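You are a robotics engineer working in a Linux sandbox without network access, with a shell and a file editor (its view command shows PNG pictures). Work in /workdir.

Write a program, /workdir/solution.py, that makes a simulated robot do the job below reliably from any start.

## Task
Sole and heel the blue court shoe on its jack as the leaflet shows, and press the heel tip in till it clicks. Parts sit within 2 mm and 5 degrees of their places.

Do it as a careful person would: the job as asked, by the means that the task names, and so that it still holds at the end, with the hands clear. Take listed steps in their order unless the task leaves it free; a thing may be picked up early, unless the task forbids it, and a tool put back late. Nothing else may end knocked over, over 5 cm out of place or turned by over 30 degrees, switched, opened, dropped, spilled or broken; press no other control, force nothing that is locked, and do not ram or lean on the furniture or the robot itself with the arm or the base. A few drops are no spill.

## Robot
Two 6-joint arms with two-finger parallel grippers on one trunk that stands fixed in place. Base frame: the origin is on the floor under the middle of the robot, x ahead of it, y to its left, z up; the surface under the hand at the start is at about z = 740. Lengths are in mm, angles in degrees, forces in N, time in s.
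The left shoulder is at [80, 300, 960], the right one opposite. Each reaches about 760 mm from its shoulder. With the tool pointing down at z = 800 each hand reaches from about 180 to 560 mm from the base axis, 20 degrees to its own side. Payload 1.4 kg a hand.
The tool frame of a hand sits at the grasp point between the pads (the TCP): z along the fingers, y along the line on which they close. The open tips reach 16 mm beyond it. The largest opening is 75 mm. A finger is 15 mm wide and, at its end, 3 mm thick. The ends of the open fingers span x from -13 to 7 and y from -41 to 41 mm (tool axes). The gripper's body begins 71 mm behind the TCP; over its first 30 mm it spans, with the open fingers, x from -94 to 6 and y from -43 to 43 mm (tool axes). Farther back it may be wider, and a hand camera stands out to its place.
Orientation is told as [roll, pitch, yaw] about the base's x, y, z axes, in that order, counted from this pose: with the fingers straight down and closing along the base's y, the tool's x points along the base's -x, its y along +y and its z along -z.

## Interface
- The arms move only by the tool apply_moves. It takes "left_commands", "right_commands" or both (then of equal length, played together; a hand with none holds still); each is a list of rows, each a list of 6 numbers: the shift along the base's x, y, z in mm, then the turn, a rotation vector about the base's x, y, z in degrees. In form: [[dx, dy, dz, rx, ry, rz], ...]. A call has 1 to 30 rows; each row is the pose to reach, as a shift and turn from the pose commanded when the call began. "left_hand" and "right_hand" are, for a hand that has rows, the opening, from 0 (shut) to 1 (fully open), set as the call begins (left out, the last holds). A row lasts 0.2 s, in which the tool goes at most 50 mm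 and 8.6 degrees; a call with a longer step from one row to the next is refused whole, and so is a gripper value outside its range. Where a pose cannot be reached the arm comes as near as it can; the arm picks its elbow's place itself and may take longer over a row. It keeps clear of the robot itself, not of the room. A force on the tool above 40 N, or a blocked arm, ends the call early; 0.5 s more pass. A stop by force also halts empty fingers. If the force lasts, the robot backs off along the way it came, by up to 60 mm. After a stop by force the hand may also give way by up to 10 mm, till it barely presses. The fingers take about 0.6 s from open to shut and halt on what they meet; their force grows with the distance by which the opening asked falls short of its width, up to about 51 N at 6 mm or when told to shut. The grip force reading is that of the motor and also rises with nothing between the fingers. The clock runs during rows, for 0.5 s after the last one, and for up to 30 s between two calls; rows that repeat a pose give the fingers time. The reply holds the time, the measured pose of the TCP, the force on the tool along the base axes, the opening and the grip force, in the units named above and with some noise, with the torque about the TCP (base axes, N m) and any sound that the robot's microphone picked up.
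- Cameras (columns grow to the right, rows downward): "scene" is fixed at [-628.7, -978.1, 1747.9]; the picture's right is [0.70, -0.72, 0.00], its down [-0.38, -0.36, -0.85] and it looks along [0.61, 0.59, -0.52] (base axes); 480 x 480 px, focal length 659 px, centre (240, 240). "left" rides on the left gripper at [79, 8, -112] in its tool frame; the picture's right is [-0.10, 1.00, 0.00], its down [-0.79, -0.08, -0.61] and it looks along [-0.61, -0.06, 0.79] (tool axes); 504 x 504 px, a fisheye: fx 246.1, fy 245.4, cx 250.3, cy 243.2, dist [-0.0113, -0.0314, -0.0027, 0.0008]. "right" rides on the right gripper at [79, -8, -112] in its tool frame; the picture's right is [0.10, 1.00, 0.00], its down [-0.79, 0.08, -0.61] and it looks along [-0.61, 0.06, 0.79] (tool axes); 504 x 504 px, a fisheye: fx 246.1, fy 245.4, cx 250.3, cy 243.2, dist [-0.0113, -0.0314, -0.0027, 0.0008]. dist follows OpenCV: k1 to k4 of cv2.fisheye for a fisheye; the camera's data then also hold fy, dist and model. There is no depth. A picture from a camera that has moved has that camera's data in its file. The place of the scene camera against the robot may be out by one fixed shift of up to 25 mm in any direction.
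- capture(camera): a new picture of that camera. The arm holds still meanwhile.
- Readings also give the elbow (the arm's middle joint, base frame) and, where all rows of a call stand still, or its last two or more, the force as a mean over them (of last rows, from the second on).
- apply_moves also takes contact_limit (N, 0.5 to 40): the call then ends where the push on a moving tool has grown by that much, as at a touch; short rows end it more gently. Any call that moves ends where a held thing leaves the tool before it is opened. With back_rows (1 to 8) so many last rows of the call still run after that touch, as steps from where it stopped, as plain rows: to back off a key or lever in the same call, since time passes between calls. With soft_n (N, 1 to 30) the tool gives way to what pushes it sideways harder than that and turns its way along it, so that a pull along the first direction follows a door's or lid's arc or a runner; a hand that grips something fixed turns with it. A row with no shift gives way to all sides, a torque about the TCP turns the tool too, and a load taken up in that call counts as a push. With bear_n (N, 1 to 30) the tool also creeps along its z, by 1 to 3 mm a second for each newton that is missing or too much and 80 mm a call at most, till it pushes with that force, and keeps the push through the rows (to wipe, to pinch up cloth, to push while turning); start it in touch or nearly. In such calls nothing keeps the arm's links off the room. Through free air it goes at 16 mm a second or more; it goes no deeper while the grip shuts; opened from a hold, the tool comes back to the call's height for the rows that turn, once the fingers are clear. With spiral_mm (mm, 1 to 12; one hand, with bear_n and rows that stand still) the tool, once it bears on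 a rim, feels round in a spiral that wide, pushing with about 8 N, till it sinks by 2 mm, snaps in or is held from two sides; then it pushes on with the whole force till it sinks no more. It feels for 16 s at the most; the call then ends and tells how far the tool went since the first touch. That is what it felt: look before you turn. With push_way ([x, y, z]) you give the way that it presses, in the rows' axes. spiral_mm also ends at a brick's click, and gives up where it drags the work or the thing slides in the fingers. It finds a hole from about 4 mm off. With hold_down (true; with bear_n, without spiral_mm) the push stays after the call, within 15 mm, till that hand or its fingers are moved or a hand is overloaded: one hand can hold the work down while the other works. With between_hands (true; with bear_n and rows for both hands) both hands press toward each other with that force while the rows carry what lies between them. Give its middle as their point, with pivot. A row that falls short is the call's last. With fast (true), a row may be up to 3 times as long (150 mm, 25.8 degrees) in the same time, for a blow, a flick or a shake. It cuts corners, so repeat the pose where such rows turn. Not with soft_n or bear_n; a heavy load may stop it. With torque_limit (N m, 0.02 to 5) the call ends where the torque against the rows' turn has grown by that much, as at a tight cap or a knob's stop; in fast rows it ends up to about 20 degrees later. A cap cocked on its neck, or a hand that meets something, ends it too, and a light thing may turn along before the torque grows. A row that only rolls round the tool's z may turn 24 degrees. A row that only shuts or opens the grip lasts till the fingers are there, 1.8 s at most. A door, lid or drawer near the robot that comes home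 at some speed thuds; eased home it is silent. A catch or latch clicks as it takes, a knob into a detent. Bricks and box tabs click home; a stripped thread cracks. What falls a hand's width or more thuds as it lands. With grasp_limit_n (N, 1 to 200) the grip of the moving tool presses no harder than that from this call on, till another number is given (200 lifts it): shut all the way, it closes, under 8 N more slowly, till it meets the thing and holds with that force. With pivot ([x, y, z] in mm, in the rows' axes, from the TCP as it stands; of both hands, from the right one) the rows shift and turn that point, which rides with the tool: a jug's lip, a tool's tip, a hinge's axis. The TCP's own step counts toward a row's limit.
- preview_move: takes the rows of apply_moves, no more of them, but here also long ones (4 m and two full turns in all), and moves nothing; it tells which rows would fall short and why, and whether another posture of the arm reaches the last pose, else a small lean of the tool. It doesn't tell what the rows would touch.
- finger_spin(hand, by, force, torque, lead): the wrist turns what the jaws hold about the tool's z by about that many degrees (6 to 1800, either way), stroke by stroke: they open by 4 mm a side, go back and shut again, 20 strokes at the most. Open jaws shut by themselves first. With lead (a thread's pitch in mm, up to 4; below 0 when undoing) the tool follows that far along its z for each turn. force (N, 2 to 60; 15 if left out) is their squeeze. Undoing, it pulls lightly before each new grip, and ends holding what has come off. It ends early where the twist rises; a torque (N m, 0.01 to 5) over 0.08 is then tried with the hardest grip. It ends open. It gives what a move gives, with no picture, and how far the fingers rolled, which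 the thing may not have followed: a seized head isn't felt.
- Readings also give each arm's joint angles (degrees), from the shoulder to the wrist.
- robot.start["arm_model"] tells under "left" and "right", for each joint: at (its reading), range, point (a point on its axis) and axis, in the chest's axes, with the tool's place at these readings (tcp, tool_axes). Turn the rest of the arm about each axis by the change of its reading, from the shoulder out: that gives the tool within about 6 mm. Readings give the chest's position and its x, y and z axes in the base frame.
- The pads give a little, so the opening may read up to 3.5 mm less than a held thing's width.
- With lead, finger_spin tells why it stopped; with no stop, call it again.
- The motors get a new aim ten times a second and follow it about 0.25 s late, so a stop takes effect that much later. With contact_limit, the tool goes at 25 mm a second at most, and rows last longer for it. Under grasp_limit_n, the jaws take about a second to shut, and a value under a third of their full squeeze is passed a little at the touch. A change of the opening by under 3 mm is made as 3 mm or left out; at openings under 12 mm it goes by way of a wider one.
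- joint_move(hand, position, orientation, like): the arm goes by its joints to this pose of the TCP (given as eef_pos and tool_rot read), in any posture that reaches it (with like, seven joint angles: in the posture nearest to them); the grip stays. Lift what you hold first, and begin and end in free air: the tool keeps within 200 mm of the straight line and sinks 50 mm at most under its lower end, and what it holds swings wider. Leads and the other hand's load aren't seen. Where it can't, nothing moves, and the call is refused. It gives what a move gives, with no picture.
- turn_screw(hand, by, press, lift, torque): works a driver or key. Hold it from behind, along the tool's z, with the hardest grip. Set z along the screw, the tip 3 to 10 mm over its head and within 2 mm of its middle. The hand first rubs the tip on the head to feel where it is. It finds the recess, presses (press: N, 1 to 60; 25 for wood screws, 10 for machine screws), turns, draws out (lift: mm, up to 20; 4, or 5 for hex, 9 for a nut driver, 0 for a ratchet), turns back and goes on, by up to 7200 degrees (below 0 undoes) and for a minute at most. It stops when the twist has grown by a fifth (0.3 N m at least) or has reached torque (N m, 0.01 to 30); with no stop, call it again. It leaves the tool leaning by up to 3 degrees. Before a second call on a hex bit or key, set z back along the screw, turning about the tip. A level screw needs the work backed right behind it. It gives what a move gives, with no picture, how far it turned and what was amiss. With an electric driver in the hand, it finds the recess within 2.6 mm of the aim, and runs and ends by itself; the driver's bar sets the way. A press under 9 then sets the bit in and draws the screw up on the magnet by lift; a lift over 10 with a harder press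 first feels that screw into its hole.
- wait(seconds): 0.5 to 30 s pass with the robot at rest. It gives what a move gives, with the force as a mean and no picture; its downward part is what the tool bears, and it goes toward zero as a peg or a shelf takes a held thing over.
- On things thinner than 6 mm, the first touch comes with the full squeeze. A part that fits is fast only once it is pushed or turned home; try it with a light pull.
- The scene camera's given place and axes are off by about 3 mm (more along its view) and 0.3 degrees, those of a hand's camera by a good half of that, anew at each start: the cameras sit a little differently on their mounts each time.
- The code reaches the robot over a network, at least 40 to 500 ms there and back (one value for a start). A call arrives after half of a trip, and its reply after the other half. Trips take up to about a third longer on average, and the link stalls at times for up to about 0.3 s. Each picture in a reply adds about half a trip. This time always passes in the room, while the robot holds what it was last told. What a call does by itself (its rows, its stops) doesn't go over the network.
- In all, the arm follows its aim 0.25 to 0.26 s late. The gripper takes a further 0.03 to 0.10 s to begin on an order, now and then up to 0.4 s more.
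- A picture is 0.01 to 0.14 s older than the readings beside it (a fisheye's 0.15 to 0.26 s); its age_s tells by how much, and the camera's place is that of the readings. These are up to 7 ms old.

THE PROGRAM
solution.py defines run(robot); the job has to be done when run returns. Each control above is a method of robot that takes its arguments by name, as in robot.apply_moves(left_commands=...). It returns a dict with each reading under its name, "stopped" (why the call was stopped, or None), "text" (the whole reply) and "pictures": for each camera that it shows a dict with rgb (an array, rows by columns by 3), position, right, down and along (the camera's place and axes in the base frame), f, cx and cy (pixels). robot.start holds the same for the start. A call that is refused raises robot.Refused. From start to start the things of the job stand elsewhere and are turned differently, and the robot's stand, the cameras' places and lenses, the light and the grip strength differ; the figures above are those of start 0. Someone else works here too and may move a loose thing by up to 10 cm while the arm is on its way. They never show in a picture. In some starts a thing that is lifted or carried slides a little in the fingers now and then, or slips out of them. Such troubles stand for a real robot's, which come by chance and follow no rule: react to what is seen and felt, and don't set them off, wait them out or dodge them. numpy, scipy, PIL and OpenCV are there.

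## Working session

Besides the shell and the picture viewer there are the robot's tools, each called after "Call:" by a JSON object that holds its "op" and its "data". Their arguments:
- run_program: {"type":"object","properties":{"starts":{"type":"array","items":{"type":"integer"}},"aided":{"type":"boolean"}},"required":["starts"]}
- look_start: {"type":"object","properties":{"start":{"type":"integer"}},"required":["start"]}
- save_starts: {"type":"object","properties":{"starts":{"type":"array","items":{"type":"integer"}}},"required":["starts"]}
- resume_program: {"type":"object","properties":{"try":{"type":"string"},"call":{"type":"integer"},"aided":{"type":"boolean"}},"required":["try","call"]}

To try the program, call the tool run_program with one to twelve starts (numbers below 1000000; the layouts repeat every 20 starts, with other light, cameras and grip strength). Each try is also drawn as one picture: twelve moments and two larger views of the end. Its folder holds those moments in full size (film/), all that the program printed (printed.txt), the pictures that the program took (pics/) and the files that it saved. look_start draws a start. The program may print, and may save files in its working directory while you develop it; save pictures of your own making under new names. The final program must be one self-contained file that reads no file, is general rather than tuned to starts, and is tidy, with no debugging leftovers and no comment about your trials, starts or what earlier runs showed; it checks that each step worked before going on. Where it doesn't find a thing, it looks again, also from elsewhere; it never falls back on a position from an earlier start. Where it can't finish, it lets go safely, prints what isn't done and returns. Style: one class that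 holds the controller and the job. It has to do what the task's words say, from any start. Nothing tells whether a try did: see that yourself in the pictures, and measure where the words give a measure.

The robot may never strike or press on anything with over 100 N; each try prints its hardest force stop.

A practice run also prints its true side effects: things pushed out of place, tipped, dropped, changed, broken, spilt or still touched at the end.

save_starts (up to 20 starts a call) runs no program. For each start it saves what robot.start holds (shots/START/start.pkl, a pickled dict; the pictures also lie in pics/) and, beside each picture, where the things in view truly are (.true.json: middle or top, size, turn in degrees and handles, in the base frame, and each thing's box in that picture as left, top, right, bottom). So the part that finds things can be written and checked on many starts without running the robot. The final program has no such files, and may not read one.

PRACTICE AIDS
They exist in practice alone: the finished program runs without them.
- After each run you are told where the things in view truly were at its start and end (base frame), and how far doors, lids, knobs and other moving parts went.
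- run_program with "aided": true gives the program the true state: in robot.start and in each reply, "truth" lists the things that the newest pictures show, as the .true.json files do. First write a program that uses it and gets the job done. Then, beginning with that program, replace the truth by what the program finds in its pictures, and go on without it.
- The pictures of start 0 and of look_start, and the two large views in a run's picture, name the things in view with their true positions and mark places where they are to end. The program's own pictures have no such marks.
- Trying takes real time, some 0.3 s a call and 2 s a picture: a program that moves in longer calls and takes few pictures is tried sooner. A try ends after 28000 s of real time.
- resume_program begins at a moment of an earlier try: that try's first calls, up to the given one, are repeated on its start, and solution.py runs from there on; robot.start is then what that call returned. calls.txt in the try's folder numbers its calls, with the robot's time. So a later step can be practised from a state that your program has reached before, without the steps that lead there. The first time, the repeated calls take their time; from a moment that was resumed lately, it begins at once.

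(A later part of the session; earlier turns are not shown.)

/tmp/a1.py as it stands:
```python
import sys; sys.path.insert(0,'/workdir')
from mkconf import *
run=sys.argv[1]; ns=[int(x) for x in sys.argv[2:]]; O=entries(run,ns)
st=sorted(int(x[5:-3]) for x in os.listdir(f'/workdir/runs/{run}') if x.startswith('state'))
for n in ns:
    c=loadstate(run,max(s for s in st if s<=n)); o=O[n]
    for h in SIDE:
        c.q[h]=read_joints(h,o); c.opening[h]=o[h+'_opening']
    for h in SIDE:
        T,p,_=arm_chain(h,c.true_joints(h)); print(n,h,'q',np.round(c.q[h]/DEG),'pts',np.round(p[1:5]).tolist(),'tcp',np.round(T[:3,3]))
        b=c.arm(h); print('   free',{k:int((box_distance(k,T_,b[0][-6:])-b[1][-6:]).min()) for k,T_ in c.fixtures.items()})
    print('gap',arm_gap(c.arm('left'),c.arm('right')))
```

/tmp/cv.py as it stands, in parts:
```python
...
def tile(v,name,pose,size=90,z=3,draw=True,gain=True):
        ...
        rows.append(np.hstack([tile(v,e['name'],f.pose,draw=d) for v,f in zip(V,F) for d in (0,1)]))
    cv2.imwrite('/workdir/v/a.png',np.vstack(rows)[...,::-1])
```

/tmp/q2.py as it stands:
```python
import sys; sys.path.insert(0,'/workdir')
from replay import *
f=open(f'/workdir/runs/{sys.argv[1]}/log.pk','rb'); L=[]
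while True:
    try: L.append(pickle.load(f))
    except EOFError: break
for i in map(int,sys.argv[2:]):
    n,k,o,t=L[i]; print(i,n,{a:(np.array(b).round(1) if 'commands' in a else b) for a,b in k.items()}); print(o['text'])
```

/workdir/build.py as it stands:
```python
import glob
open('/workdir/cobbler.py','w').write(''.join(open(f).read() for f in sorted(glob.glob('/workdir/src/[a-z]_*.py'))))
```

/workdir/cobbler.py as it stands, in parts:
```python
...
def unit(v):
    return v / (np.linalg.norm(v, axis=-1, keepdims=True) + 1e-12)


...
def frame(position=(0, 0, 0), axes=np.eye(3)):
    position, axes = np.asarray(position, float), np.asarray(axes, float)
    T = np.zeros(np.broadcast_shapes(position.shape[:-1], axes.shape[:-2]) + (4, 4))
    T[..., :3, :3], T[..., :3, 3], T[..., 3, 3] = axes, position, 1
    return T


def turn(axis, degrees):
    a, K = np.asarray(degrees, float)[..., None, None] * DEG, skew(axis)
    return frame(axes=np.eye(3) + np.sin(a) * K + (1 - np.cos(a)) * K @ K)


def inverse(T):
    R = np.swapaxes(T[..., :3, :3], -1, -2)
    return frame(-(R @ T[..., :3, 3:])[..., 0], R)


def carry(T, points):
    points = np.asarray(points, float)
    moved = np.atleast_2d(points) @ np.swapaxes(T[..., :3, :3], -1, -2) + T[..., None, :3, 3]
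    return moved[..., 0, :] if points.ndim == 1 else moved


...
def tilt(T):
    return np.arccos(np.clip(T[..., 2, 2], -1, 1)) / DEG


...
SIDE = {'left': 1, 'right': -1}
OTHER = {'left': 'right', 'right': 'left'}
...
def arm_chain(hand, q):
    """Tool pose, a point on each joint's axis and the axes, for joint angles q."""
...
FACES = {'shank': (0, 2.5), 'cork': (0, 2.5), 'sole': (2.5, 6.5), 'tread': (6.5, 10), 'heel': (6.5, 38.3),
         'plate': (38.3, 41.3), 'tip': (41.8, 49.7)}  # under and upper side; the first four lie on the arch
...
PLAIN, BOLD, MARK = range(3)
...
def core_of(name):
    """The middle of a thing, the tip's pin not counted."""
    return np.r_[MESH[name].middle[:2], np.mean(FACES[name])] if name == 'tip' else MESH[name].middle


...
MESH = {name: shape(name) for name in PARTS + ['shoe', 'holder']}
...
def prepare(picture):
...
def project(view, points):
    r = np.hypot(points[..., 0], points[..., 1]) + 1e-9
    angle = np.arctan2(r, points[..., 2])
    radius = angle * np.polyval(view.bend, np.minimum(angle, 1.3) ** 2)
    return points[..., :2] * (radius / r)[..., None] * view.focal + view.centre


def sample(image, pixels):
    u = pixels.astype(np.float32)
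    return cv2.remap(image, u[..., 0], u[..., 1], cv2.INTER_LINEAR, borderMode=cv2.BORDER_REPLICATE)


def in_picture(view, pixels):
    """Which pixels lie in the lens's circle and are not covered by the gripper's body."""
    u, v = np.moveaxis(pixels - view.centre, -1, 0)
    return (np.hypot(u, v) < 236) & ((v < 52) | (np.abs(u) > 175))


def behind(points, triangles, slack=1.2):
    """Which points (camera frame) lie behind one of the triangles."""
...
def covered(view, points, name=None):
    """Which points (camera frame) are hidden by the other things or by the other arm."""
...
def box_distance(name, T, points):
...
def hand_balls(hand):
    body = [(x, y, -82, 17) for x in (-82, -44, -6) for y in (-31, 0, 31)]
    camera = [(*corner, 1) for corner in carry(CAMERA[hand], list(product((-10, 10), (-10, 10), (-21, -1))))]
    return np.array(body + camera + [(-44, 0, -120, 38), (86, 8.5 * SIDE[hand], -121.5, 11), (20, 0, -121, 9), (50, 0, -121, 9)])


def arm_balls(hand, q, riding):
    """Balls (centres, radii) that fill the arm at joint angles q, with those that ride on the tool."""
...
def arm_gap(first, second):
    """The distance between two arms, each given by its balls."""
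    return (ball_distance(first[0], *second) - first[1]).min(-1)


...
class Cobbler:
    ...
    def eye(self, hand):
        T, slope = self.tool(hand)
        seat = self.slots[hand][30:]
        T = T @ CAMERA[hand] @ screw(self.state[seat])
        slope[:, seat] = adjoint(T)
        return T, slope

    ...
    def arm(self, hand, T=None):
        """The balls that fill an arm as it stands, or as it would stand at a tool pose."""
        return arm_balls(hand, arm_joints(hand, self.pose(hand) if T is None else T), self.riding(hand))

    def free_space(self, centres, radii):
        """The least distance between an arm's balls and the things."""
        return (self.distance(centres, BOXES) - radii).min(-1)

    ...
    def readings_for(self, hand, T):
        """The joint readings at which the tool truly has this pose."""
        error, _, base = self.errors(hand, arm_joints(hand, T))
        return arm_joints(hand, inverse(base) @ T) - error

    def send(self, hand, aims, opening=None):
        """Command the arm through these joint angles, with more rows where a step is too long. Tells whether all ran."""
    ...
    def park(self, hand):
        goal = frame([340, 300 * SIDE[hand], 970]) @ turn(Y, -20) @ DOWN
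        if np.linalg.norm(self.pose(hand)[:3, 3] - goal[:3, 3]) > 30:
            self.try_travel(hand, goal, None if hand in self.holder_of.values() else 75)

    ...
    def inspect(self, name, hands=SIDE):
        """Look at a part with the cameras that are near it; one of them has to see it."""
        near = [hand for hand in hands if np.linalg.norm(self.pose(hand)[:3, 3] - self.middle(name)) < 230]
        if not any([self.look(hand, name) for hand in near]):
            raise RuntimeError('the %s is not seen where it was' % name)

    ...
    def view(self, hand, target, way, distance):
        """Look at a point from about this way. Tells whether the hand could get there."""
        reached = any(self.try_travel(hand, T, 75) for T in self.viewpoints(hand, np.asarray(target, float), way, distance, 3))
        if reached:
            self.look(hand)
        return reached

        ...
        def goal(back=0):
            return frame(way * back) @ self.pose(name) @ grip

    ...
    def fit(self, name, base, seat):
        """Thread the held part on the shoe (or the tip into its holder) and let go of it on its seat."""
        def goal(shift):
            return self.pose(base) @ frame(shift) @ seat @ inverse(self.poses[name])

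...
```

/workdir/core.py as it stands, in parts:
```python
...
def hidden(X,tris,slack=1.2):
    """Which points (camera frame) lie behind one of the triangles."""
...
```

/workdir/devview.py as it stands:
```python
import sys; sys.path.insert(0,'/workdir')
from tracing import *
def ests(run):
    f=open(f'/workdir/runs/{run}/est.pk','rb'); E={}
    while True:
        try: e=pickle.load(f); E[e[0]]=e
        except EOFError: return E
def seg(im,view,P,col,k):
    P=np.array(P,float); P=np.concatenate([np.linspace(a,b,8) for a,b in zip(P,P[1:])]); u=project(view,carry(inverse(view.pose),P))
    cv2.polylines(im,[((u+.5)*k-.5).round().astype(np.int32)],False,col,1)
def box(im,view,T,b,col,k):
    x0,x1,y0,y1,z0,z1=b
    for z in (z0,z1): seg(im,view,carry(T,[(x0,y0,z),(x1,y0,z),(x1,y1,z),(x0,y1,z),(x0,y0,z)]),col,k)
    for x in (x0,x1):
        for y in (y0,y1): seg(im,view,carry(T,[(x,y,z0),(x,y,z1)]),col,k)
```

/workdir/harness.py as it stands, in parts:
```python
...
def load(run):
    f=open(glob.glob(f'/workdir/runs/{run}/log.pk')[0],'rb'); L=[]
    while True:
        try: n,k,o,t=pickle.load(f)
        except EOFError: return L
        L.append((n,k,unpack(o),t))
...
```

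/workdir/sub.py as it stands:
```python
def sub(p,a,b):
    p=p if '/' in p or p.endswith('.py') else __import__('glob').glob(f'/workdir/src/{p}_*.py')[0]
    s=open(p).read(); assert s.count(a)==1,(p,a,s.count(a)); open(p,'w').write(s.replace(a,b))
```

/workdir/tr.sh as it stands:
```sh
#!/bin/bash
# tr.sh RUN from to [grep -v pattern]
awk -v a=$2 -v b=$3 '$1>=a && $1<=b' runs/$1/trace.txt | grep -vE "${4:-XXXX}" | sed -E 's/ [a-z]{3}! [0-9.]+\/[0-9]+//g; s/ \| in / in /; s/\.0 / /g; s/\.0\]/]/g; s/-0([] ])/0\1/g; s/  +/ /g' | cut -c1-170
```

```bash
cd /workdir; tail -n 5 /tmp/pa.txt; tail -n 5 /tmp/pb.txt; cat > /tmp/pin1.py <<'EOF'
import sys; sys.path.insert(0,'/workdir'); sys.path.insert(0,'/tmp')
from show import *
R=pickle.load(open('/workdir/v/pina.pk','rb'))+pickle.load(open('/workdir/v/pinb.pk','rb'))
def views(e):
    V=[]
    for p,pose,balls,solids in e['views']:
        v=prepare(p); v.pose,v.balls,v.solids=pose,balls,solids; v.rgb=p['rgb']; V.append(v)
    return V
def flipped(pose): return pose@frame(core_of('tip'))@turn(X,180)@frame(-core_of('tip'))
def raw(view,pose):
    T,tri=inverse(view.pose)@pose,MESH['tip'].triangles
    axis=carry(T,np.outer(FACES['tip'][0]-np.linspace(2,10.5,9),Z))
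    shown=in_picture(view,project(view,axis))&~behind(axis,carry(T,tri[tri[...,2].min(1)>FACES['tip'][0]-1]))&~covered(view,axis,'tip')
    side=unit(np.cross(axis[4],T[:3,2]))
    tone=sample(view.tones[0].mean(2),project(view,axis[:,None]+np.outer(np.arange(-5,5.1,.5),side)))
    return shown,tone
if __name__=='__main__':
    D=[]
    for e in R:
        v=views(e)[0]; t=tilt(e['pose'])
        if abs(t-90)<25: continue
        ok=abs(t-e['tt'])<15; bad=abs(180-t-e['tt'])<15
        if not (ok or bad): continue
        true=e['pose'] if ok else flipped(e['pose'])
        D.append((e['run'],e['n'],ok,raw(v,true),raw(v,flipped(true))))
    pickle.dump(D,open('/workdir/v/pind.pk','wb')); print(len(D),sum(d[2] for d in D))
    for k,nm in ((3,'true'),(4,'flip')):
        x=[]
        for d in D:
            s,t=d[k]
            if s.sum()>=3:
                c=t[:,7:14].max(1); l,r=t[:,:5].mean(1),t[:,-5:].mean(1)
                x.append(np.mean((c-np.maximum(l,r))[s]))
        print(nm,len(x),np.percentile(x,[0,2,5,10,25,50,75,90,95,98,100]).round(2))
EOF
OMP_NUM_THREADS=1 python3 /tmp/pin1.py
```

```text
021_start79 290

real	0m12.483s
user	0m11.158s
sys	0m1.037s
019_start79 443

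real	0m18.715s
user	0m16.635s
sys	0m1.439s
680 609
true 264 [-0.52 -0.44 -0.39 -0.32 -0.24 -0.12  0.3   0.64  1.05  1.18  1.37]
flip 524 [-0.35 -0.22 -0.11 -0.07 -0.02  0.    0.03  0.06  0.08  0.14  0.33]
```

```bash
cd /workdir; cat > /tmp/pin2.py <<'EOF'
from pin1 import *
from cv import tile
D=pickle.load(open('/workdir/v/pind.pk','rb')); idx={(e['run'],e['n']):e for e in R}
def ridge(t):
    c=t[:,7:14]; l,r=t[:,2:5].mean(1),t[:,-5:-2].mean(1)
    return np.maximum(c.max(1)-np.maximum(l,r),np.minimum(l,r)-c.min(1))
def f(st):
    s,t=st
    return (ridge(t[s].mean(0,keepdims=True))[0],s.sum()) if s.sum()>=3 else (np.nan,0)
A=np.array([[*f(d[3]),*f(d[4])] for d in D])
for k in (0,2): print(np.nanpercentile(A[:,k],[0,2,5,10,25,50,75,90,95,98,100]).round(2))
ims=[]
lo=np.argsort(A[:,0])[:60:4]; hi=np.argsort(-A[:,2])[:10]
for i in [*lo,*hi]:
    e=idx[D[i][:2]]; im=tile(views(e)[0],'tip',e['pose'],100,3,False); cv2.putText(im,'%s %d %.2f/%d %.2f/%d'%(D[i][0][-2:],D[i][1],*A[i]),(3,15),0,.5,(255,255,0),1); ims.append(im)
cv2.imwrite('/workdir/v/a.png',np.vstack([np.hstack(ims[i:i+5]) for i in range(0,25,5)])[...,::-1])
EOF
cd /tmp; OMP_NUM_THREADS=1 python3 /tmp/pin2.py
```

```text
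[-0.16 -0.03  0.02  0.09  0.27  0.46  0.68  0.91  1.16  1.29  1.49]
[-0.25 -0.12 -0.05 -0.03 -0.01  0.01  0.04  0.06  0.08  0.14  0.36]
```

View /workdir/v/a.png

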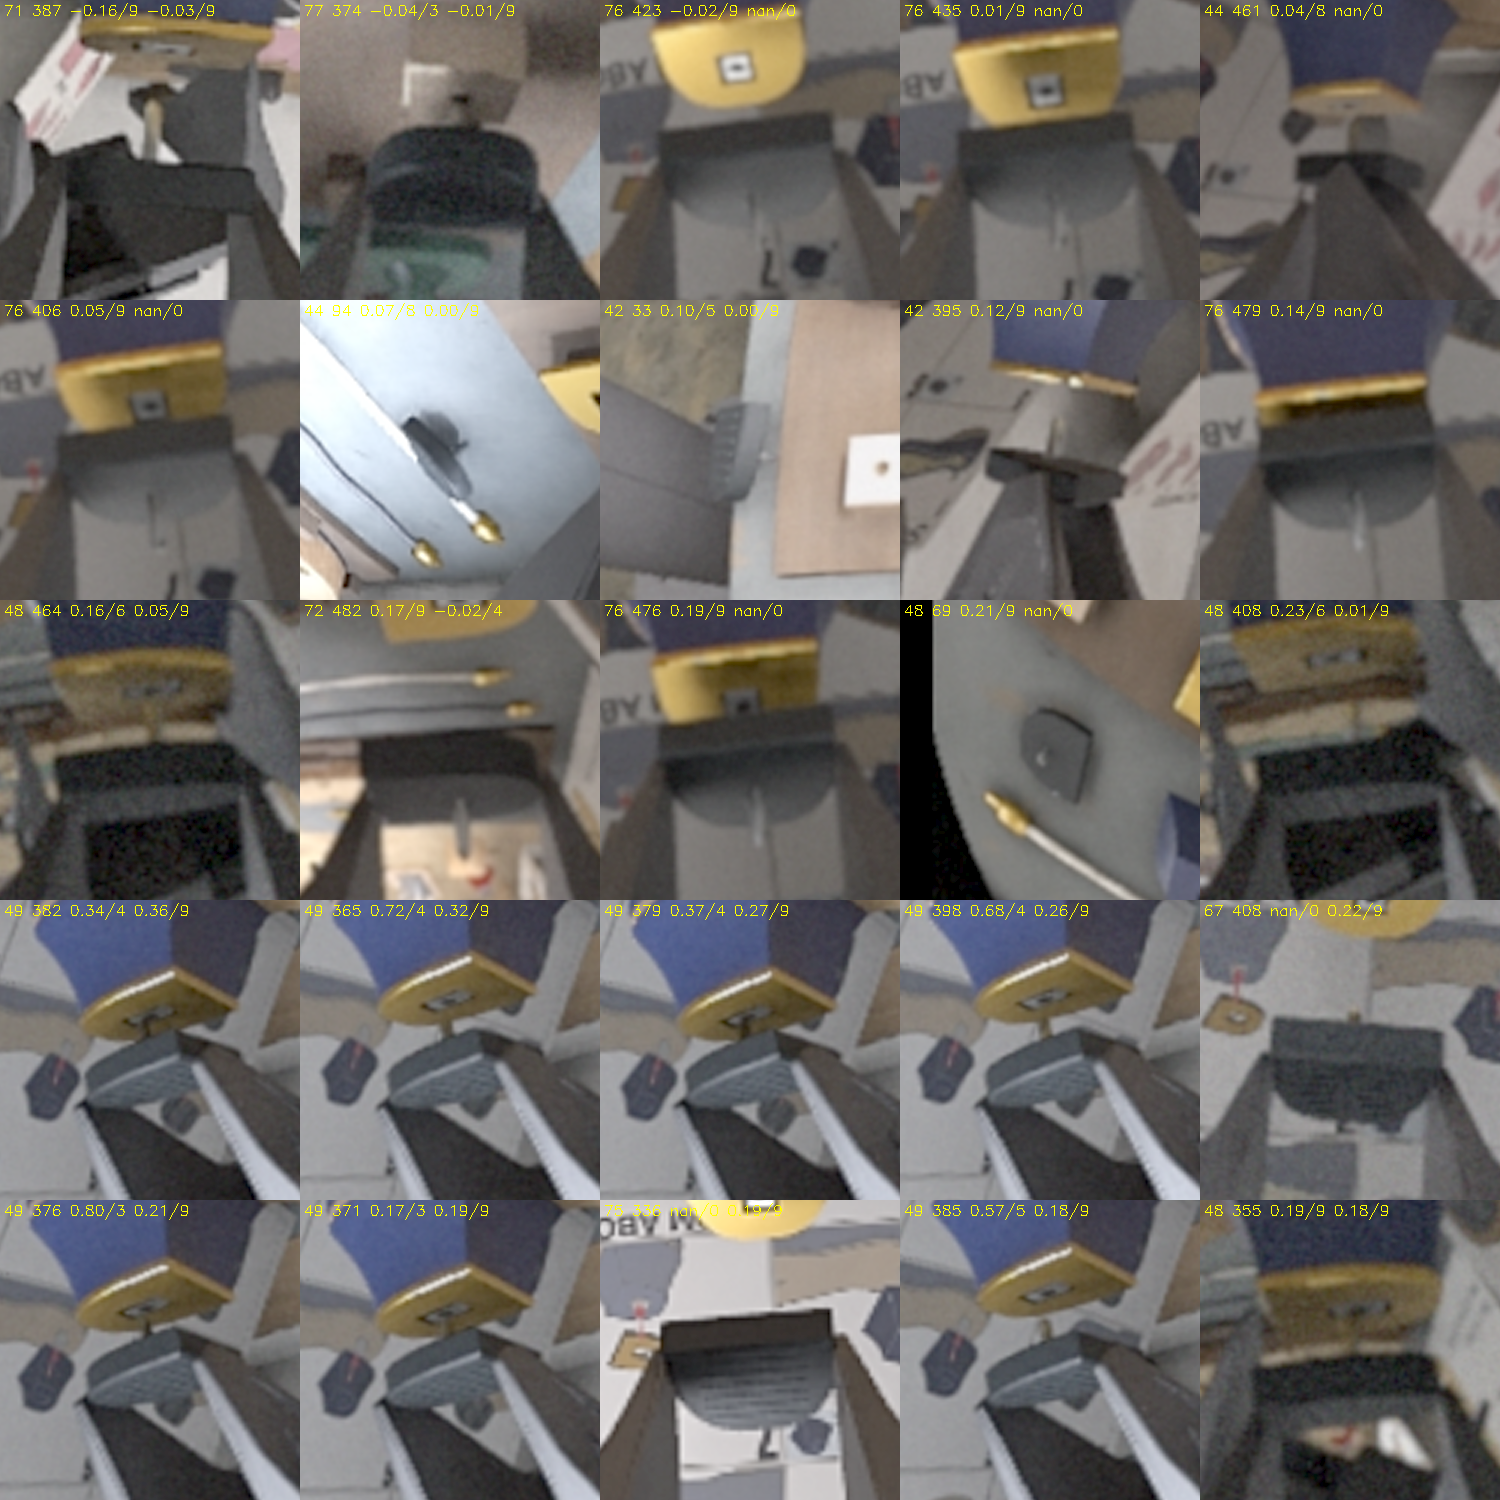

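```bash
cd /workdir; ./tr.sh 021_start76 538 622 "glide|fingers" | cut -c1-200 | tail -62; python3 /tmp/q2.py 021_start76 597 | cut -c1-300; python3 /tmp/a1.py 021_start76 596 597
```

```text
542 look l in [4.9 -0.4 0.6] [-1 2 1] | T [333 -166 772] t164 h-122
543 look l tip 0.63/61 in [6.1 -1.7 2.2] [-4 8 4] | T [333 -166 771] t164 h-122
544 slide l [19.4 -13.3 19.8] miss [-16 1.8 -21.3] F [-3 6 13]
545 look l tip 0.59/61 in [6 -1.7 2.3] [-4 9 4] | T [336 -179 771] t160 h-123
545 THREAD tip
556 look l tip 0.61/61 in [5.9 -1.7 2.5] [-4 9 5] | T [340 -180 771] t160 h-125
567 look l tip 0.57/61 in [5.8 -1.7 2.8] [-5 10 5] | T [342 -180 770] t159 h-125
578 look l in [5.8 -1.7 2.8] [-5 10 5] | T [344 -178 767] t155 h-128
578 MISHAP the tip is not seen where it was
578 RETREAT
579 slide l [0 0 45] miss [-13.9 3.2 -43.4] F [2 -3 2]
579 FIND_IN_HAND tip
580 travel r [394 -235 816] miss [3 -4 11] 0.0s
581 look r in [5.8 -1.7 2.8] [-5 10 5] | T [334 -172 767] t148 h-127
582 travel r [382 -223 846] miss [-3 -3 3] 0.0s
583 look r in [5.8 -1.7 2.8] [-5 10 5] | T [334 -172 767] t148 h-127
584 look l in [5.8 -1.7 2.8] [-5 10 5] | T [334 -172 767] t148 h-127
584 identify tip score 0.54/176 at [324 -179 758] t32 h-127 4.1s
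584 identify tip score 0.55/177 at [324 -179 758] t32 h-127 4.2s
584 identify tip score 0.55/177 at [324 -179 758] t32 h-127 4.1s
584 identify tip score 0.55/176 at [324 -179 758] t32 h-127 4.1s
585 look l tip 0.69/68 in [2 0.2 1.1] [0 38 0] | T [332 -170 766] t149 h-127
586 look r tip 0.83/43 in [2.4 0 4.1] [0 37 0] | T [332 -170 766] t149 h-127
586 ADVANCE tip
587 travel r [340 -300 970] miss [0 -5 5] 0.0s
587 SET_DOWN tip
588 travel l [405 -101 810] miss [-72 2 -38] 0.8s
589 look l tip 0.58/71 in [2.4 0 4.1] [0 37 0] | T [344 -98 768] t163 h-6
591 look l tip 0.60/71 in [2.6 -0.1 4] [1 37 0] | T [345 -99 768] t164 h-6
593 slide l [68.3 -3.4 -3.4] miss [-64.6 5.8 4.4] F [-12 1 21]
593 RELEASE tip
595 slide l [0 0 35] miss [-7.5 -2.2 -32.8] F [4 -2 7]
596 look l tip 0.57/79 | at [347 -97 755] t13 h-3 | T [354 -96 768] t180 h-3
596 ADVANCE tip
597 REPLY ['stopped in row 9 (left hand): the force on the tool passed its limit at 40 N (the readings']
597 MISHAP the left arm was stopped on its way
597 RETREAT
598 slide l [0 0 45] miss [-13.1 14.6 -15] F [0 -1 -2]
598 FIND tip
598 CONFIRM tip
599 travel l [340 300 970] miss [-12 18 -9] 0.5s
600 travel r [410 -127 800] miss [-2 -6 12] 0.0s
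601 look r sho 0.62/26 | | T [352 -94 768] t180 h-18
602 travel r [329 -79 808] miss [1 -7 3] 0.5s
603 look r sho 0.72/23 | | T [352 -94 768] t180 h-18
604 travel r [388 -109 803] miss [-1 -5 7] 0.5s
605 look r | | T [352 -94 768] t180 h-18
605 identify tip score 0.68/238 at [345 -97 762] t1 h-18 4.3s
606 look r tip 0.86/82 | at [345 -97 762] t1 h-18 | T [352 -94 768] t180 h-18
606 ADVANCE tip
606 PICK tip right way [0.50 0.00 -0.87] close [0.00 1.00 0.00] at [-5 0 50] width 34.9
607 travel r [335 -94 823] miss [-1 -5 6] 0.0s
608 look r tip 0.67/68 | at [345 -97 762] t1 h-18 | T [352 -94 768] t180 h-18
610 look r tip 0.73/69 | at [345 -97 762] t1 h-18 | T [352 -94 768] t180 h-18
613 look r tip 0.70/70 | at [345 -97 762] t1 h-18 | T [352 -94 768] t180 h-18
616 look r tip 0.77/69 | at [345 -97 762] t1 h-18 | T [352 -94 768] t180 h-18
618 slide r [0 0 35] miss [0.9 -2.8 6.5] F [0 0 -2]
619 look r tip 0.78/57 in [0.2 -0.2 -1.3] [0 1 0] | T [352 -97 810] t179 h-16
619 ADVANCE tip
619 FIT tip shoe
620 travel r [498 17 943] miss [-3 -6 8] 0.7s
621 look r tip 0.78/58 in [0.4 -0.2 -1.8] [0 1 0] off [-1.5 -6.2 44.4 -1.5 -6 44.7] r[-0.2 -1.1 0.7] | T [514 14 940] t179 h1
597 apply_moves {'left_commands': array([[ 11.8,  -9.4,  -3.2,  -3.1,   0. ,  -2.6],
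       [ 24.1, -18.2,  -5.6,  -6.1,  -0.3,  -5.4],
       [ 24.1, -18.2,  -5.6,  -6.1,  -0.3,  -5.4],
       [ 31.4,  -3.7,  28.6,  -8.1,   0. ,  -5.8],
       [ 36.5,  12.7,  61.8, -10.1,   0.2,  -6.4],
       [ 39.1,  30.6,  93.7, -12.1,   0.2,  -6.9],
       [ 39.3,  49.7, 124.2, -14.2,  -0. ,  -7.6],
       [ 36.9,  69.6, 153.1, -16.2,  -0.5,  -8.2],
       [ 36.9,  69.6, 153.1, -16.2,  -0.5,  -8.2],
       [ 48.5, 107. , 156.8, -14.5,  -1.6,  -7. ],
       [ 56.2, 144.6, 159.7, -12.7,  -2.6,  -5.8],
       [ 60.2, 181.9, 161.9, -10.9,  -3.5,  -4.6],
       [ 60.5, 218.5, 163.2,  -9.1,  -4.2,  -3.4],
       [ 57.3, 254.2, 163.6,  -7.2,  -4.7,  -2.2],
       [ 50.8, 288.5, 163.2,  -5.2,  -5. ,  -1. ],
       [ 41.3, 321.2, 161.9,  -3.3,  -5.2,   0.2],
       [ 28.9, 351.9, 159.8,  -1.4,  -5.2,   1.4],
       [ 14. , 380.5, 156.8,   0.5,  -5. ,   2.6],
       [ -3. , 406.6, 152.9,   2.3,  -4.7,   3.8],
       [ -3. , 406.6, 152.9,   2.3,  -4.7,   3.8]]), 'left_hand': 1.0}
clock: 1070.5
left_eef_pos: [352.5, -114.2, 803.8]
left_tool_rot: [-20.6, -9.0, -11.8]
left_wrist_force: [0.8, -0.3, -0.5]
left_ft_torque: [-0.02, 0.03, 0.02]
left_opening: 74.6
left_finger_force: 0.1
left_joint angles: [48.2, 51.0, 0.0, 74.1, 35.4, 78.6, 36.7]
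left_elbow: [210.1, 131.8, 1126.0]
right_eef_pos: [350.6, -300.9, 975.7]
right_tool_rot: [-1.1, -20.3, 2.0]
right_wrist_force: [0.1, -0.3, -0.8]
right_ft_torque: [0.02, 0.01, -0.02]
right_opening: 75.0
right_finger_force: 0.0
right_joint angles: [0.3, -5.2, 0.0, 110.4, 54.4, 90.5, -1.5]
right_elbow: [55.8, -299.9, 1223.1]
left joints allow a turn about the tool's z of: [160.0, -80.0]
chest position: [0.2, 0.3, 960.0]
chest axes: [[1.0, 0.0002, 0.0], [-0.0002, 1.0, 0.0], [0.0, 0.0, 1.0]]
stops so far: 3, the hardest at 40 N
stopped in row 9 (left hand): the force on the tool passed its limit at 40 N (the readings are from after the stop); the commanded pose is now the measured oneTraceback (most recent call last):
  File "/tmp/a1.py", line 8, in <module>
    c.q[h]=read_joints(h,o); c.opening[h]=o[h+'_opening']
           ~~~~~~~~~~~^^^^^
  File "/workdir/cobbler.py", line 141, in read_joints
    q = (np.delete(reply[hand + '_joint angles'], 2) - [0, 0, 0, 0, 90, 0]) * [s, 1, 1, 1, s, s] * DEG
                   ~~~~~^^^^^^^^^^^^^^^^^^^^^^^^
KeyError: 'left_joint angles'
```

```bash
cd /workdir; ./tr.sh 021_start76 524 545 | cut -c1-160;  python3 /tmp/q2.py 021_start76 532 539 540 541 | grep -vE "^(right|chest|left_(ft|fin|open|elb))" | cut -c1-200; cat harness.py | head -60
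```

```text
524 look r tip 0.70/39 in [1.1 0 0.3] [-1 11 1] off [-0.6 0.4 6 -0.6 0.6 6] r[0 0.1 0.5] | T [516 21 902] t179 h0
524 PRESS left
525 REPLY ['left hand out of reach, approached as far as the arm can: row 2 (row 2: the arm would meet']
525 push [494.4 18.5 905.2] F [1 1 5] 33.6
526 REPLY ['left hand out of reach, approached as far as the arm can: row 2 (row 2: the arm would meet']
526 push [492.3 17.8 902] F [-2 2 14] 33.6
527 REPLY ['left hand out of reach, approached as far as the arm can: row 1 (row 1: the arm would meet']
527 push [492.3 17.9 901.9] F [-2 1 16] 33.6
528 REPLY ['left hand out of reach, approached as far as the arm can: row 1 (row 1: the arm would meet']
528 push [492.3 17.9 901.9] F [-1 2 15] 33.6
529 REPLY ['left hand out of reach, approached as far as the arm can: row 1 (row 1: the arm would meet']
529 push [492.3 17.9 901.9] F [-2 1 15] 33.6
530 REPLY ['left hand out of reach, approached as far as the arm can: row 1 (row 1: the arm would meet']
530 push [492.3 17.9 901.9] F [-1 1 15] 33.6
531 MISHAP the tip has not clicked
531 RETREAT
532 REPLY ['left hand out of reach, approached as far as the arm can: row 1 (row 1: the arm would meet']
532 slide l [0 0 45] miss [-0.1 -0.4 -44.7] F [-2 2 14]
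532 FIND_IN_HAND tip
533 travel r [516 -67 873] miss [-1 -5 12] 0.5s
534 look r tip 0.83/27 in [4.8 -0.5 0.8] [-1 4 1] off [-5.5 3.1 -0.6 -5.7 3.4 -3.3] r[0.9 9.5 0.9] | T [513 22 896] t179 h0
535 travel r [517 -61 876] miss [0 -3 13] 0.0s
536 look r in [4.9 -0.5 0.8] [-1 4 1] off [-5.5 3.1 -0.6 -5.7 3.4 -3.3] r[0.9 9.5 1] | T [513 22 896] t179 h0
537 look l tip 0.66/57 in [4.9 -0.4 0.7] [-1 2 1] off [-5.9 3.2 -0.7 -6.2 3.6 -3.7] r[1.5 10.9 1.2] | T [513 22 896] t179 h0
537 identify tip score 0.56/97 at [508 20 882] t2 h0 4.5s
537 identify tip score 0.33/74 at [509 20 881] t1 h0 4.5s
537 identify tip score 0.45/86 at [508 22 887] t16 h7 4.5s
537 identify tip score 0.45/85 at [508 22 887] t15 h7 4.5s
538 look l tip 0.64/56 in [4.9 -0.4 0.6] [0 2 1] off [-5.8 3.2 -0.7 -6.1 3.7 -3.7] r[1.6 10.9 1.3] | T [513 22 896] t179 h0
539 look r tip 0.60/15 in [4.9 -0.4 0.6] [-1 2 1] off [-5.9 3.2 -0.7 -6.1 3.6 -3.7] r[1.5 10.8 1.2] | T [513 22 896] t179 h0
539 ADVANCE tip
540 travel r [340 -300 970] miss [0 -4 8] 0.0s
540 FIT tip holder
541 travel l [346 -176 817] miss [-22 13 -39] 1.3s
542 look l in [4.9 -0.4 0.6] [-1 2 1] | T [333 -166 772] t164 h-122
543 look l tip 0.63/61 in [6.1 -1.7 2.2] [-4 8 4] | T [333 -166 771] t164 h-122
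544 slide l [19.4 -13.3 19.8] miss [-16 1.8 -21.3] F [-3 6 13]
545 look l tip 0.59/61 in [6 -1.7 2.3] [-4 9 4] | T [336 -179 771] t160 h-123
545 THREAD tip
532 apply_moves {'left_commands': array([[ 0.4,  0.5,  3.8,  0.3,  0.4, -0.1],
       [ 0.5,  0.6, 11.3,  0.3,  0.4, -0.1],
       [ 0.6,  0.7, 18.8,  0.3,  0.4, -0.1],
       [ 0.6,  0.7, 26.3,  0.3,  0.4, -0.1],
       [ 0.7,  0.8, 33.8,  0.3,  0.4, -0.1],
       [-1.3,  2.4, 40. ,  0.3,  0.4, -0.1],
       [-1.3,  2.4, 40. ,  0.3,  0.4, -0.1]])}
clock: 893.1
left_eef_pos: [502.1, 13.8, 907.8]
left_tool_rot: [1.8, -24.0, 1.0]
left_wrist_force: [-1.7, 1.5, 14.3]
left_joint angles: [35.1, 53.7, 0.0, 42.8, 64.6, 105.4, 34.0]
left hand out of reach, approached as far as the arm can: row 1 (row 1: the arm would meet the other arm; short by 3.0 mm and 0.0 degrees)
left joints allow a turn about the tool's z of: [0.0, -80.0]
stops so far: 2
539 capture {'camera': 'right'}
taken
540 apply_moves {'right_commands': array([[  -7.5,  -19.1,   14.5,   -3.6,   -5.8,    3. ],
       [ -17. ,  -39.3,   27.9,   -7.5,  -11.3,    6.2],
       [ -28.5,  -60.5,   40.1,  -11.6,  -16.3,    9.6],
       [ -41.8,  -82.5,   51.1,  -15.9,  -20.9,   13.2],
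       [ -56.8, -105.2,   60.9,  -20.3,  -25.1,   17. ],
       [ -73.4, -128.4,   69.5,  -25. ,  -28.7,   21. ],
       [ -91.4, -151.8,   77. ,  -29.7,  -31.9,   25.3],
       [-110.7, -175.2,   83.2,  -34.5,  -34.5,   29.7],
       [-131.2, -198.5,   88.3,  -39.3,  -36.5,   34.3],
       [-152.6, -221.3,   92.3,  -44.1,  -38. ,   39.2],
       [-174.8, -243.6,   95.1,  -48.9,  -38.8,   44.1],
       [-174.8, -243.6,   95.1,  -48.9,  -38.8,   44.1]]), 'right_hand': 1.0}
clock: 926.4
left_eef_pos: [502.3, 13.7, 907.6]
left_tool_rot: [1.8, -24.0, 1.1]
left_wrist_force: [-2.1, 0.7, 15.1]
left_joint angles: [35.1, 53.8, 0.0, 42.7, 64.7, 105.4, 34.0]
stops so far: 2
541 apply_moves {'left_commands': array([[  -1.1,  -17. ,   16.9,   -2.2,   -1.6,   -6. ],
       [  -2.9,  -33.6,   34.7,   -4.2,   -3.5,  -12.1],
       [  -5.5,  -49.8,   53.2,   -6. ,   -5.7,  -18.3],
       [  -8.9,  -65.6,   72.5,   -7.7,   -8.2,  -24.5],
       [ -13.2,  -80.8,   92.6,   -9.3,  -11. ,  -30.7],
       [ -18.4,  -95.6,  113.5,  -10.7,  -14.2,  -36.9],
       [ -24.5, -109.7,  135.1,  -11.9,  -17.6,  -43.1],
       [ -31.5, -123.1,  157.5,  -13. ,  -21.4,  -49.3],
       [ -39.6, -135.8,  180.5,  -13.9,  -25.5,  -55.4],
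       [ -48.8, -147.6,  204.3,  -14.6,  -29.9,  -61.3],
       [ -59. , -158.4,  228.7,  -15.1,  -34.7,  -67.2],
       [ -59. , -158.4,  228.7,  -15.1,  -34.7,  -67.2],
       [ -63. , -169.2,  192.3,  -12.8,  -31.5,  -73.3],
       [ -68.9, -178.3,  156.2,  -10.8,  -28.4,  -79.5],
       [ -76.4, -185.9,  120.3,   -9.2,  -25.2,  -85.6],
       [ -85.6, -191.9,   84.8,   -8. ,  -22.1,  -91.8],
       [ -96.3, -196.3,   49.9,   -7.2,  -19. ,  -97.9],
       [-108.5, -199.1,   15.6,   -6.9,  -16. , -103.9],
       [-122.1, -200.2,  -18. ,   -6.9,  -13. , -109.8],
       [-136.9, -199.7,  -50.7,   -7.4,  -10.1, -115.7],
       [-153. , -197.6,  -82.5,   -8.3,   -7.2, -121.3],
       [-153. , -197.6,  -82.5,   -8.3,   -7.2, -121.3]])}
clock: 932.7
left_eef_pos: [327.3, -170.7, 787.9]
left_tool_rot: [15.0, -20.8, -124.0]
left_wrist_force: [-0.6, 2.9, 7.5]
left_joint angles: [61.0, 53.7, 0.0, 72.2, 31.0, 79.1, -58.0]
left joints allow a turn about the tool's z of: [60.0, -180.0]
stops so far: 2
"""dev only: logging proxy, fake robot, log loading"""
import os; os.environ['OMP_NUM_THREADS']='1'; os.environ['OPENBLAS_NUM_THREADS']='1'
import pickle,sys,time,glob,numpy as np,cv2
np.set_printoptions(suppress=True,precision=2,linewidth=200)
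def pack(o):
    if 'pictures' not in o or not o['pictures']: return o
    return {**o,'pictures':{k:{**p,'rgb':cv2.imencode('.png',p['rgb'],[cv2.IMWRITE_PNG_COMPRESSION,1])[1]} for k,p in o['pictures'].items()}}
def unpack(o):
    if 'pictures' not in o or not o['pictures']: return o
    return {**o,'pictures':{k:{**p,'rgb':cv2.imdecode(p['rgb'],1)} for k,p in o['pictures'].items()}}
class Overtime(BaseException): pass
class Logged:
    limit=3600
    def __init__(s,r):
        s.r=r; s.start=r.start; s.Refused=r.Refused; s.f=open('log.pk','wb'); s.n=0; s.tag=''; s.t0=time.time(); s.put('start',{},r.start)
    def put(s,n,k,o): pickle.dump((n,k,pack(o),s.tag),s.f); s.f.flush()
    def __getattr__(s,n):
        def f(**k):
            if time.time()-s.t0>s.limit: raise Overtime
            o=s.last=getattr(s.r,n)(**k); s.n+=1; s.put(n,k,o); return o
        return f
def load(run):
    f=open(glob.glob(f'/workdir/runs/{run}/log.pk')[0],'rb'); L=[]
    while True:
        try: n,k,o,t=pickle.load(f)
        except EOFError: return L
        L.append((n,k,unpack(o),t))
class Fake:
    """ideal kinematic robot that checks rows"""
    class Refused(Exception): pass
    def __init__(s,n):
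        import cobbler as c; s.c=c; s.start=pickle.load(open(f'/workdir/shots/{n}/start.pkl','rb')); s.o=dict(s.start); s.clock=0
        s.T={h:c.arm_chain(h,c.read_joints(h,s.start))[0] for h in c.SIDE}
        import json; s.truth=[t for k in ('scene','left','right') for t in json.load(open(f'/workdir/shots/{n}/pics/000_{k}.true.json'))['things']]; s.start['truth']=s.truth
    def apply_moves(s,**k):
        c=s.c; s.o=dict(s.o,pictures={})
        for h in c.SIDE:
            if h+'_commands' not in k: continue
            r=np.array(k[h+'_commands']); assert 1<=len(r)<=30; s.clock+=.2*len(r)+.7
            T=c.frame(s.T[h][:3,3]+r[:,:3],c.Rotation.from_rotvec(r[:,3:],degrees=True).as_matrix()@s.T[h][:3,:3]); A=np.r_[[s.T[h]],T]
            assert np.linalg.norm(np.diff(A[:,:3,3],axis=0),axis=1).max()<50 and np.linalg.norm(c.rotation_vector(A[1:]@c.inverse(A[:-1])),axis=1).max()<8.6
            s.T[h]=T[-1]; q=c.arm_joints(h,T); assert c.joint_room(q).min()>-2,q/c.DEG; g=-c.SIDE[h]
            s.o[h+'_eef_pos']=T[-1,:3,3]; s.o[h+'_joint angles']=np.insert(q[-1]/c.DEG*[g,1,1,1,g,g]+[0,0,0,0,90,0],2,0)
            if h+'_hand' in k: s.o[h+'_opening']=75*k[h+'_hand']
        s.o['clock']=s.clock; return s.o
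    def joint_move(s,**k): return s.o
    def wait(s,seconds): s.clock+=seconds; return s.o
    def capture(s,camera): s.clock+=1; return {'pictures':{camera:s.start['pictures'][camera]},'truth':s.truth}
```

```bash
cd /workdir; cp -r src /tmp/src_021; cat > /tmp/ed1.py <<'EOF'
import sys; sys.path.insert(0,'/workdir')
from sub import sub
sub('c','''def weigh(views, name, pose):''','''def pin_ridge(view, pose):
    """How clearly a light or dark streak shows where the tip has its pin in this pose; NaN if that place is hidden."""
    T, triangles, under = inverse(view.pose) @ pose, MESH['tip'].triangles, FACES['tip'][0]
    axis = carry(T, np.outer(under - np.linspace(2, 10.5, 9), Z))
    disc = carry(T, triangles[triangles[..., 2].min(1) > under - 1])
    axis = axis[in_picture(view, project(view, axis)) & ~behind(axis, disc) & ~covered(view, axis, 'tip')]
    if len(axis) < 3:
        return np.nan
    across = np.outer(np.arange(-4, 4.1, .5), unit(np.cross(axis[0], T[:3, 2])))
    tone = sample(view.tones[0], project(view, axis[:, None] + across)).mean((0, 2))
    sides, streak = (tone[:3].mean(), tone[-3:].mean()), tone[5:-5]
    return max(streak.max() - max(sides), min(sides) - streak.min())


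def weigh(views, name, pose):''')
sub('c','''                       for fit, view in zip(fits, views)])
''','''                       for fit, view in zip(fits, views)])
    if name == 'tip':
        scores += np.nan_to_num(np.clip([(pin_ridge(view, fit.pose) - .12) / 2 for fit, view in zip(fits, views)], -.05, .06))
''')
sub('e_a','''        gaps = {other: box_distance(other, self.pose(other), np.r_[[carry(fit.pose, core_of(name))], points])
                for other in self.poses if other != name}
''','''        body = np.r_[[carry(fit.pose, core_of(name))], points[MESH[name].kind != PLAIN]]
        gaps = {other: box_distance(other, self.pose(other), body) for other in self.poses if other != name}
''')
sub('e_b','''        if hand in self.adrift and self.free_space(*self.arm(hand)) > 10:
''','''        if hand in self.adrift:
''')
sub('e_b','''        if not self.send(hand, np.repeat([self.readings_for(hand, arm_chain(hand, q)[0]) for q in corners], 2, 0), opening):
            raise''','''        ran = self.send(hand, np.repeat([self.readings_for(hand, arm_chain(hand, q)[0]) for q in corners], 2, 0), opening)
        if not ran or np.linalg.norm(self.pose(hand)[:3, 3] - goal[:3, 3]) > 28:
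            self.adrift.add(hand)
            raise''')
sub('e_b','frame([340, 300 * SIDE[hand], 970])','frame([330, 400 * SIDE[hand], 970])')
sub('e_b','''            raise RuntimeError('the %s is not seen where it was' % name)
''','''            raise RuntimeError('the %s is not seen where it was' % name)
        if name == 'tip' and not self.clicked:
            self.check_pin(self.views[-len(near):])

    def check_pin(self, views):
        """The tip looks much the same from both sides; turn its estimate over if the pin plainly shows on the other."""
        over = frame(core_of('tip')) @ turn(X, 180) @ frame(-core_of('tip'))
        here, there = (np.nan_to_num([pin_ridge(view, self.pose('tip') @ T) for view in views]).max() for T in (np.eye(4), over))
        if there > .45 and here < .15:
            self.poses['tip'] = self.poses['tip'] @ over
            raise RuntimeError('the tip is the other way up')
''')
sub('e_b','''    def inspect(self, name, hands=SIDE):''','''    def inspect(self, name):''')
sub('e_b','''near = [hand for hand in hands if''','''near = [hand for hand in SIDE if''')
sub('e_e','''        for force in forces:
            if not self.clicked:
                self.send(hand, [q + give * force] * 3)
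''','''        if arm_gap(arm_balls(hand, q + give * forces[-1], hand_balls(hand)), self.arm(OTHER[hand])) < 25:
            self.park(OTHER[hand])
        for force in forces:
            if self.clicked or not self.send(hand, [q + give * force] * 3):
                break
''')
EOF
python3 /tmp/ed1.py; grep -n "inspect(.*,.*)" src/*.py | head; python3 build.py; cat idtest.py; grep -h "travel . .* miss" runs/021_*/trace.txt | grep -v start76 | sed -E 's/.*miss \[([^]]*)\].*/\1/' | awk '{print sqrt($1*$1+$2*$2+$3*$3)}' | sort -n | tail -20 | tr '\n' ' '
```

```text
src/e_b_motion.py:177:    def inspect(self, name):
"""dev only: identify on recorded confirm and detect cases"""
import sys; sys.path.insert(0,'/tmp'); sys.path.insert(0,'/workdir')
from cv import *
from mkconf import loadstate
def leaflet(c,V):
    for v in V:
        corners = carry(inverse(v.pose) @ c.fixtures['leaflet'], [(0, -215, 0), (0, 215, 0), (0, 215, 310), (0, -215, 310)])
        v.solids['leaflet'] = corners[[(0, 1, 2), (0, 2, 3)], :]
def centre_of(V):
    rays=[v.pose[:3,:3]@unit(np.array([0,-.45,1.])) for v in V]
    return np.mean([v.pose[:3,3]+r*(753-v.pose[2,3])/r[2] for v,r in zip(V,rays)],0)
def state(run,n,name):
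    st=sorted(int(x[5:-3]) for x in os.listdir(f'/workdir/runs/{run}') if x.startswith('state'))
    c=loadstate(run,max([s for s in st if s<=n] or st[:1])); c.poses.pop(name,None); c.holder_of={}; c.random=np.random.default_rng(int(sys.argv[2])); return c
t0=time.time(); out=[]
if sys.argv[1]=='conf':
    T=[];F=[]
    for e in R:
        V=views(e); c=state(e['run'],e['looks'][0],e['name']); leaflet(c,V)
        for v in V: v.solids.pop(e['name'],None)
        fit=c.identify(e['name'],[(carry(e['pose'],MESH[e['name']].middle)+c.random.normal(size=3)*3,V)])
        (T if e['good'] else F).append(fit.score)
        if (e['good'] and (fit.score<.57 or abs(tilt(fit.pose)-(e['tilt'] or 0))>8)) or (not e['good'] and fit.score>.42): out.append('%s:%d %s %s %.2f t%.0f/%s'%(e['run'][-2:],e['looks'][0],e['name'],e['good'],fit.score,tilt(fit.pose),e['tilt']))
    print('true',len(T),np.sort(T)[:8],'false',len(F),np.sort(F)[::-1][:6]); n=len(R)
else:
    n=0
    for e in pickle.load(open('/workdir/v/det.pk','rb')):
        V=views(e); m=centre_of(V); t=np.array(e['truth']['centre'])
        if np.abs(m-t)[:2].max()>115: continue
        c=state(e['run'],e['looks'][0],e['name']); leaflet(c,V); n+=1
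        for v in V: v.solids.pop(e['name'],None)
        fit=c.detect(V,e['name'],m,(125,125)); d=np.linalg.norm((carry(fit.pose,MESH[e['name']].middle)-t)[:2])
        if d>20 or fit.score<.5 or abs(tilt(fit.pose)-(e['truth'].get('tilt') or 0))>10: out.append('%s:%d %s d%.0f %.2f t%.0f/%s'%(e['run'][-2:],e['looks'][0],e['name'],d,fit.score,tilt(fit.pose),e['truth'].get('tilt')))
print('\n'.join(out)); print(n,'cases %.1f s each'%((time.time()-t0)/n))
10.8167 10.8628 11.3578 11.5758 11.8743 12.083 12.2474 12.3693 12.5698 13.0384 13.0384 13.3417 13.5647 13.5647 14.1421 15.1658 16.9115 23.4307 46.6262 81.4371 
```

```bash
cd /workdir; grep -H "travel . .* miss" runs/021_*/trace.txt | grep -v start76 | awk -F'miss' '{s=$2; gsub(/[][]/,"",s); split(s,a," "); if (sqrt(a[1]^2+a[2]^2+a[3]^2)>15) print $0}'; cat > /tmp/pin3.py <<'EOF'
from pin1 import *
n=[0,0,0,0]
for e in R:
    v=views(e)[0]; t=tilt(e['pose'])
    if abs(t-90)<25: continue
    ok=abs(t-e['tt'])<15; bad=abs(180-t-e['tt'])<15
    if not (ok or bad): continue
    true=e['pose'] if ok else flipped(e['pose'])
    a,b=np.nan_to_num([pin_ridge(v,true),pin_ridge(v,flipped(true))])
    n[0]+=1; n[1]+=(a>.45 and b<.15); n[2]+=(b>.45 and a<.15); n[3]+=(b>.3 and a<.15)
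print(n)
EOF
export OMP_NUM_THREADS=1; (cd /tmp; python3 pin3.py; cd /workdir; python3 idtest.py det 1) > /tmp/pa.txt 2>&1 & python3 idtest.py conf 1; wait; cat /tmp/pa.txt
```

```text
runs/021_start66/trace.txt:106  travel l [463 -29 817] miss [6 -5 13] 0.6s
runs/021_start66/trace.txt:281  travel l [502 -32 832] miss [5 -6 15] 0.5s
true 59 [0.35 0.43 0.46 0.55 0.56 0.58 0.58 0.63] false 23 [0.8  0.41 0.41 0.41 0.39 0.37]
55:333 plate False 0.80 t1/1
61:296 tip True 0.46 t69/59
61:311 tip True 0.43 t69/59
67:509 tip True 0.56 t36/34
67:521 tip True 0.55 t37/34
72:313 tip True 0.35 t180/34
82 cases 3.3 s each
[680, np.int64(129), np.int64(0), np.int64(0)]
42:217 heel d16 0.49 t175/0
67:27 tip d103 0.35 t61/34
67:411 tip d141 0.40 t96/34
71:27 tip d2 0.63 t152/26
72:343 tip d119 0.56 t49/34
77:304 tip d10 0.41 t171/34
77:446 tip d7 0.40 t172/34
77:452 tip d9 0.37 t164/34
77:464 tip d27 0.33 t6/34
43 cases 4.8 s each
```

```bash
cd /workdir; cat build.py; mkdir -p /tmp/old && cp cobbler.py /tmp/new_cobbler.py && cat /tmp/src_021/[a-z]_*.py > cobbler.py; export OMP_NUM_THREADS=1; python3 idtest.py det 1 > /tmp/pa.txt 2>&1 & python3 idtest.py conf 1; wait; cat /tmp/pa.txt; python3 build.py
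```

```text
import glob
open('/workdir/cobbler.py','w').write(''.join(open(f).read() for f in sorted(glob.glob('/workdir/src/[a-z]_*.py'))))
true 59 [0.38 0.4  0.48 0.55 0.56 0.57 0.58 0.6 ] false 23 [0.8  0.41 0.41 0.39 0.38 0.38]
55:333 plate False 0.80 t1/1
61:296 tip True 0.48 t69/59
61:311 tip True 0.40 t68/59
67:509 tip True 0.56 t36/34
67:521 tip True 0.55 t37/34
72:313 tip True 0.38 t180/34
82 cases 3.2 s each
42:217 heel d16 0.49 t175/0
67:27 tip d103 0.35 t61/34
67:405 tip d100 0.56 t34/34
67:411 tip d141 0.43 t96/34
71:27 tip d2 0.65 t152/26
72:343 tip d119 0.56 t49/34
77:304 tip d10 0.45 t171/34
77:310 tip d6 0.47 t170/34
77:446 tip d7 0.45 t176/34
77:452 tip d9 0.41 t164/34
77:464 tip d28 0.36 t169/34
43 cases 4.5 s each
```

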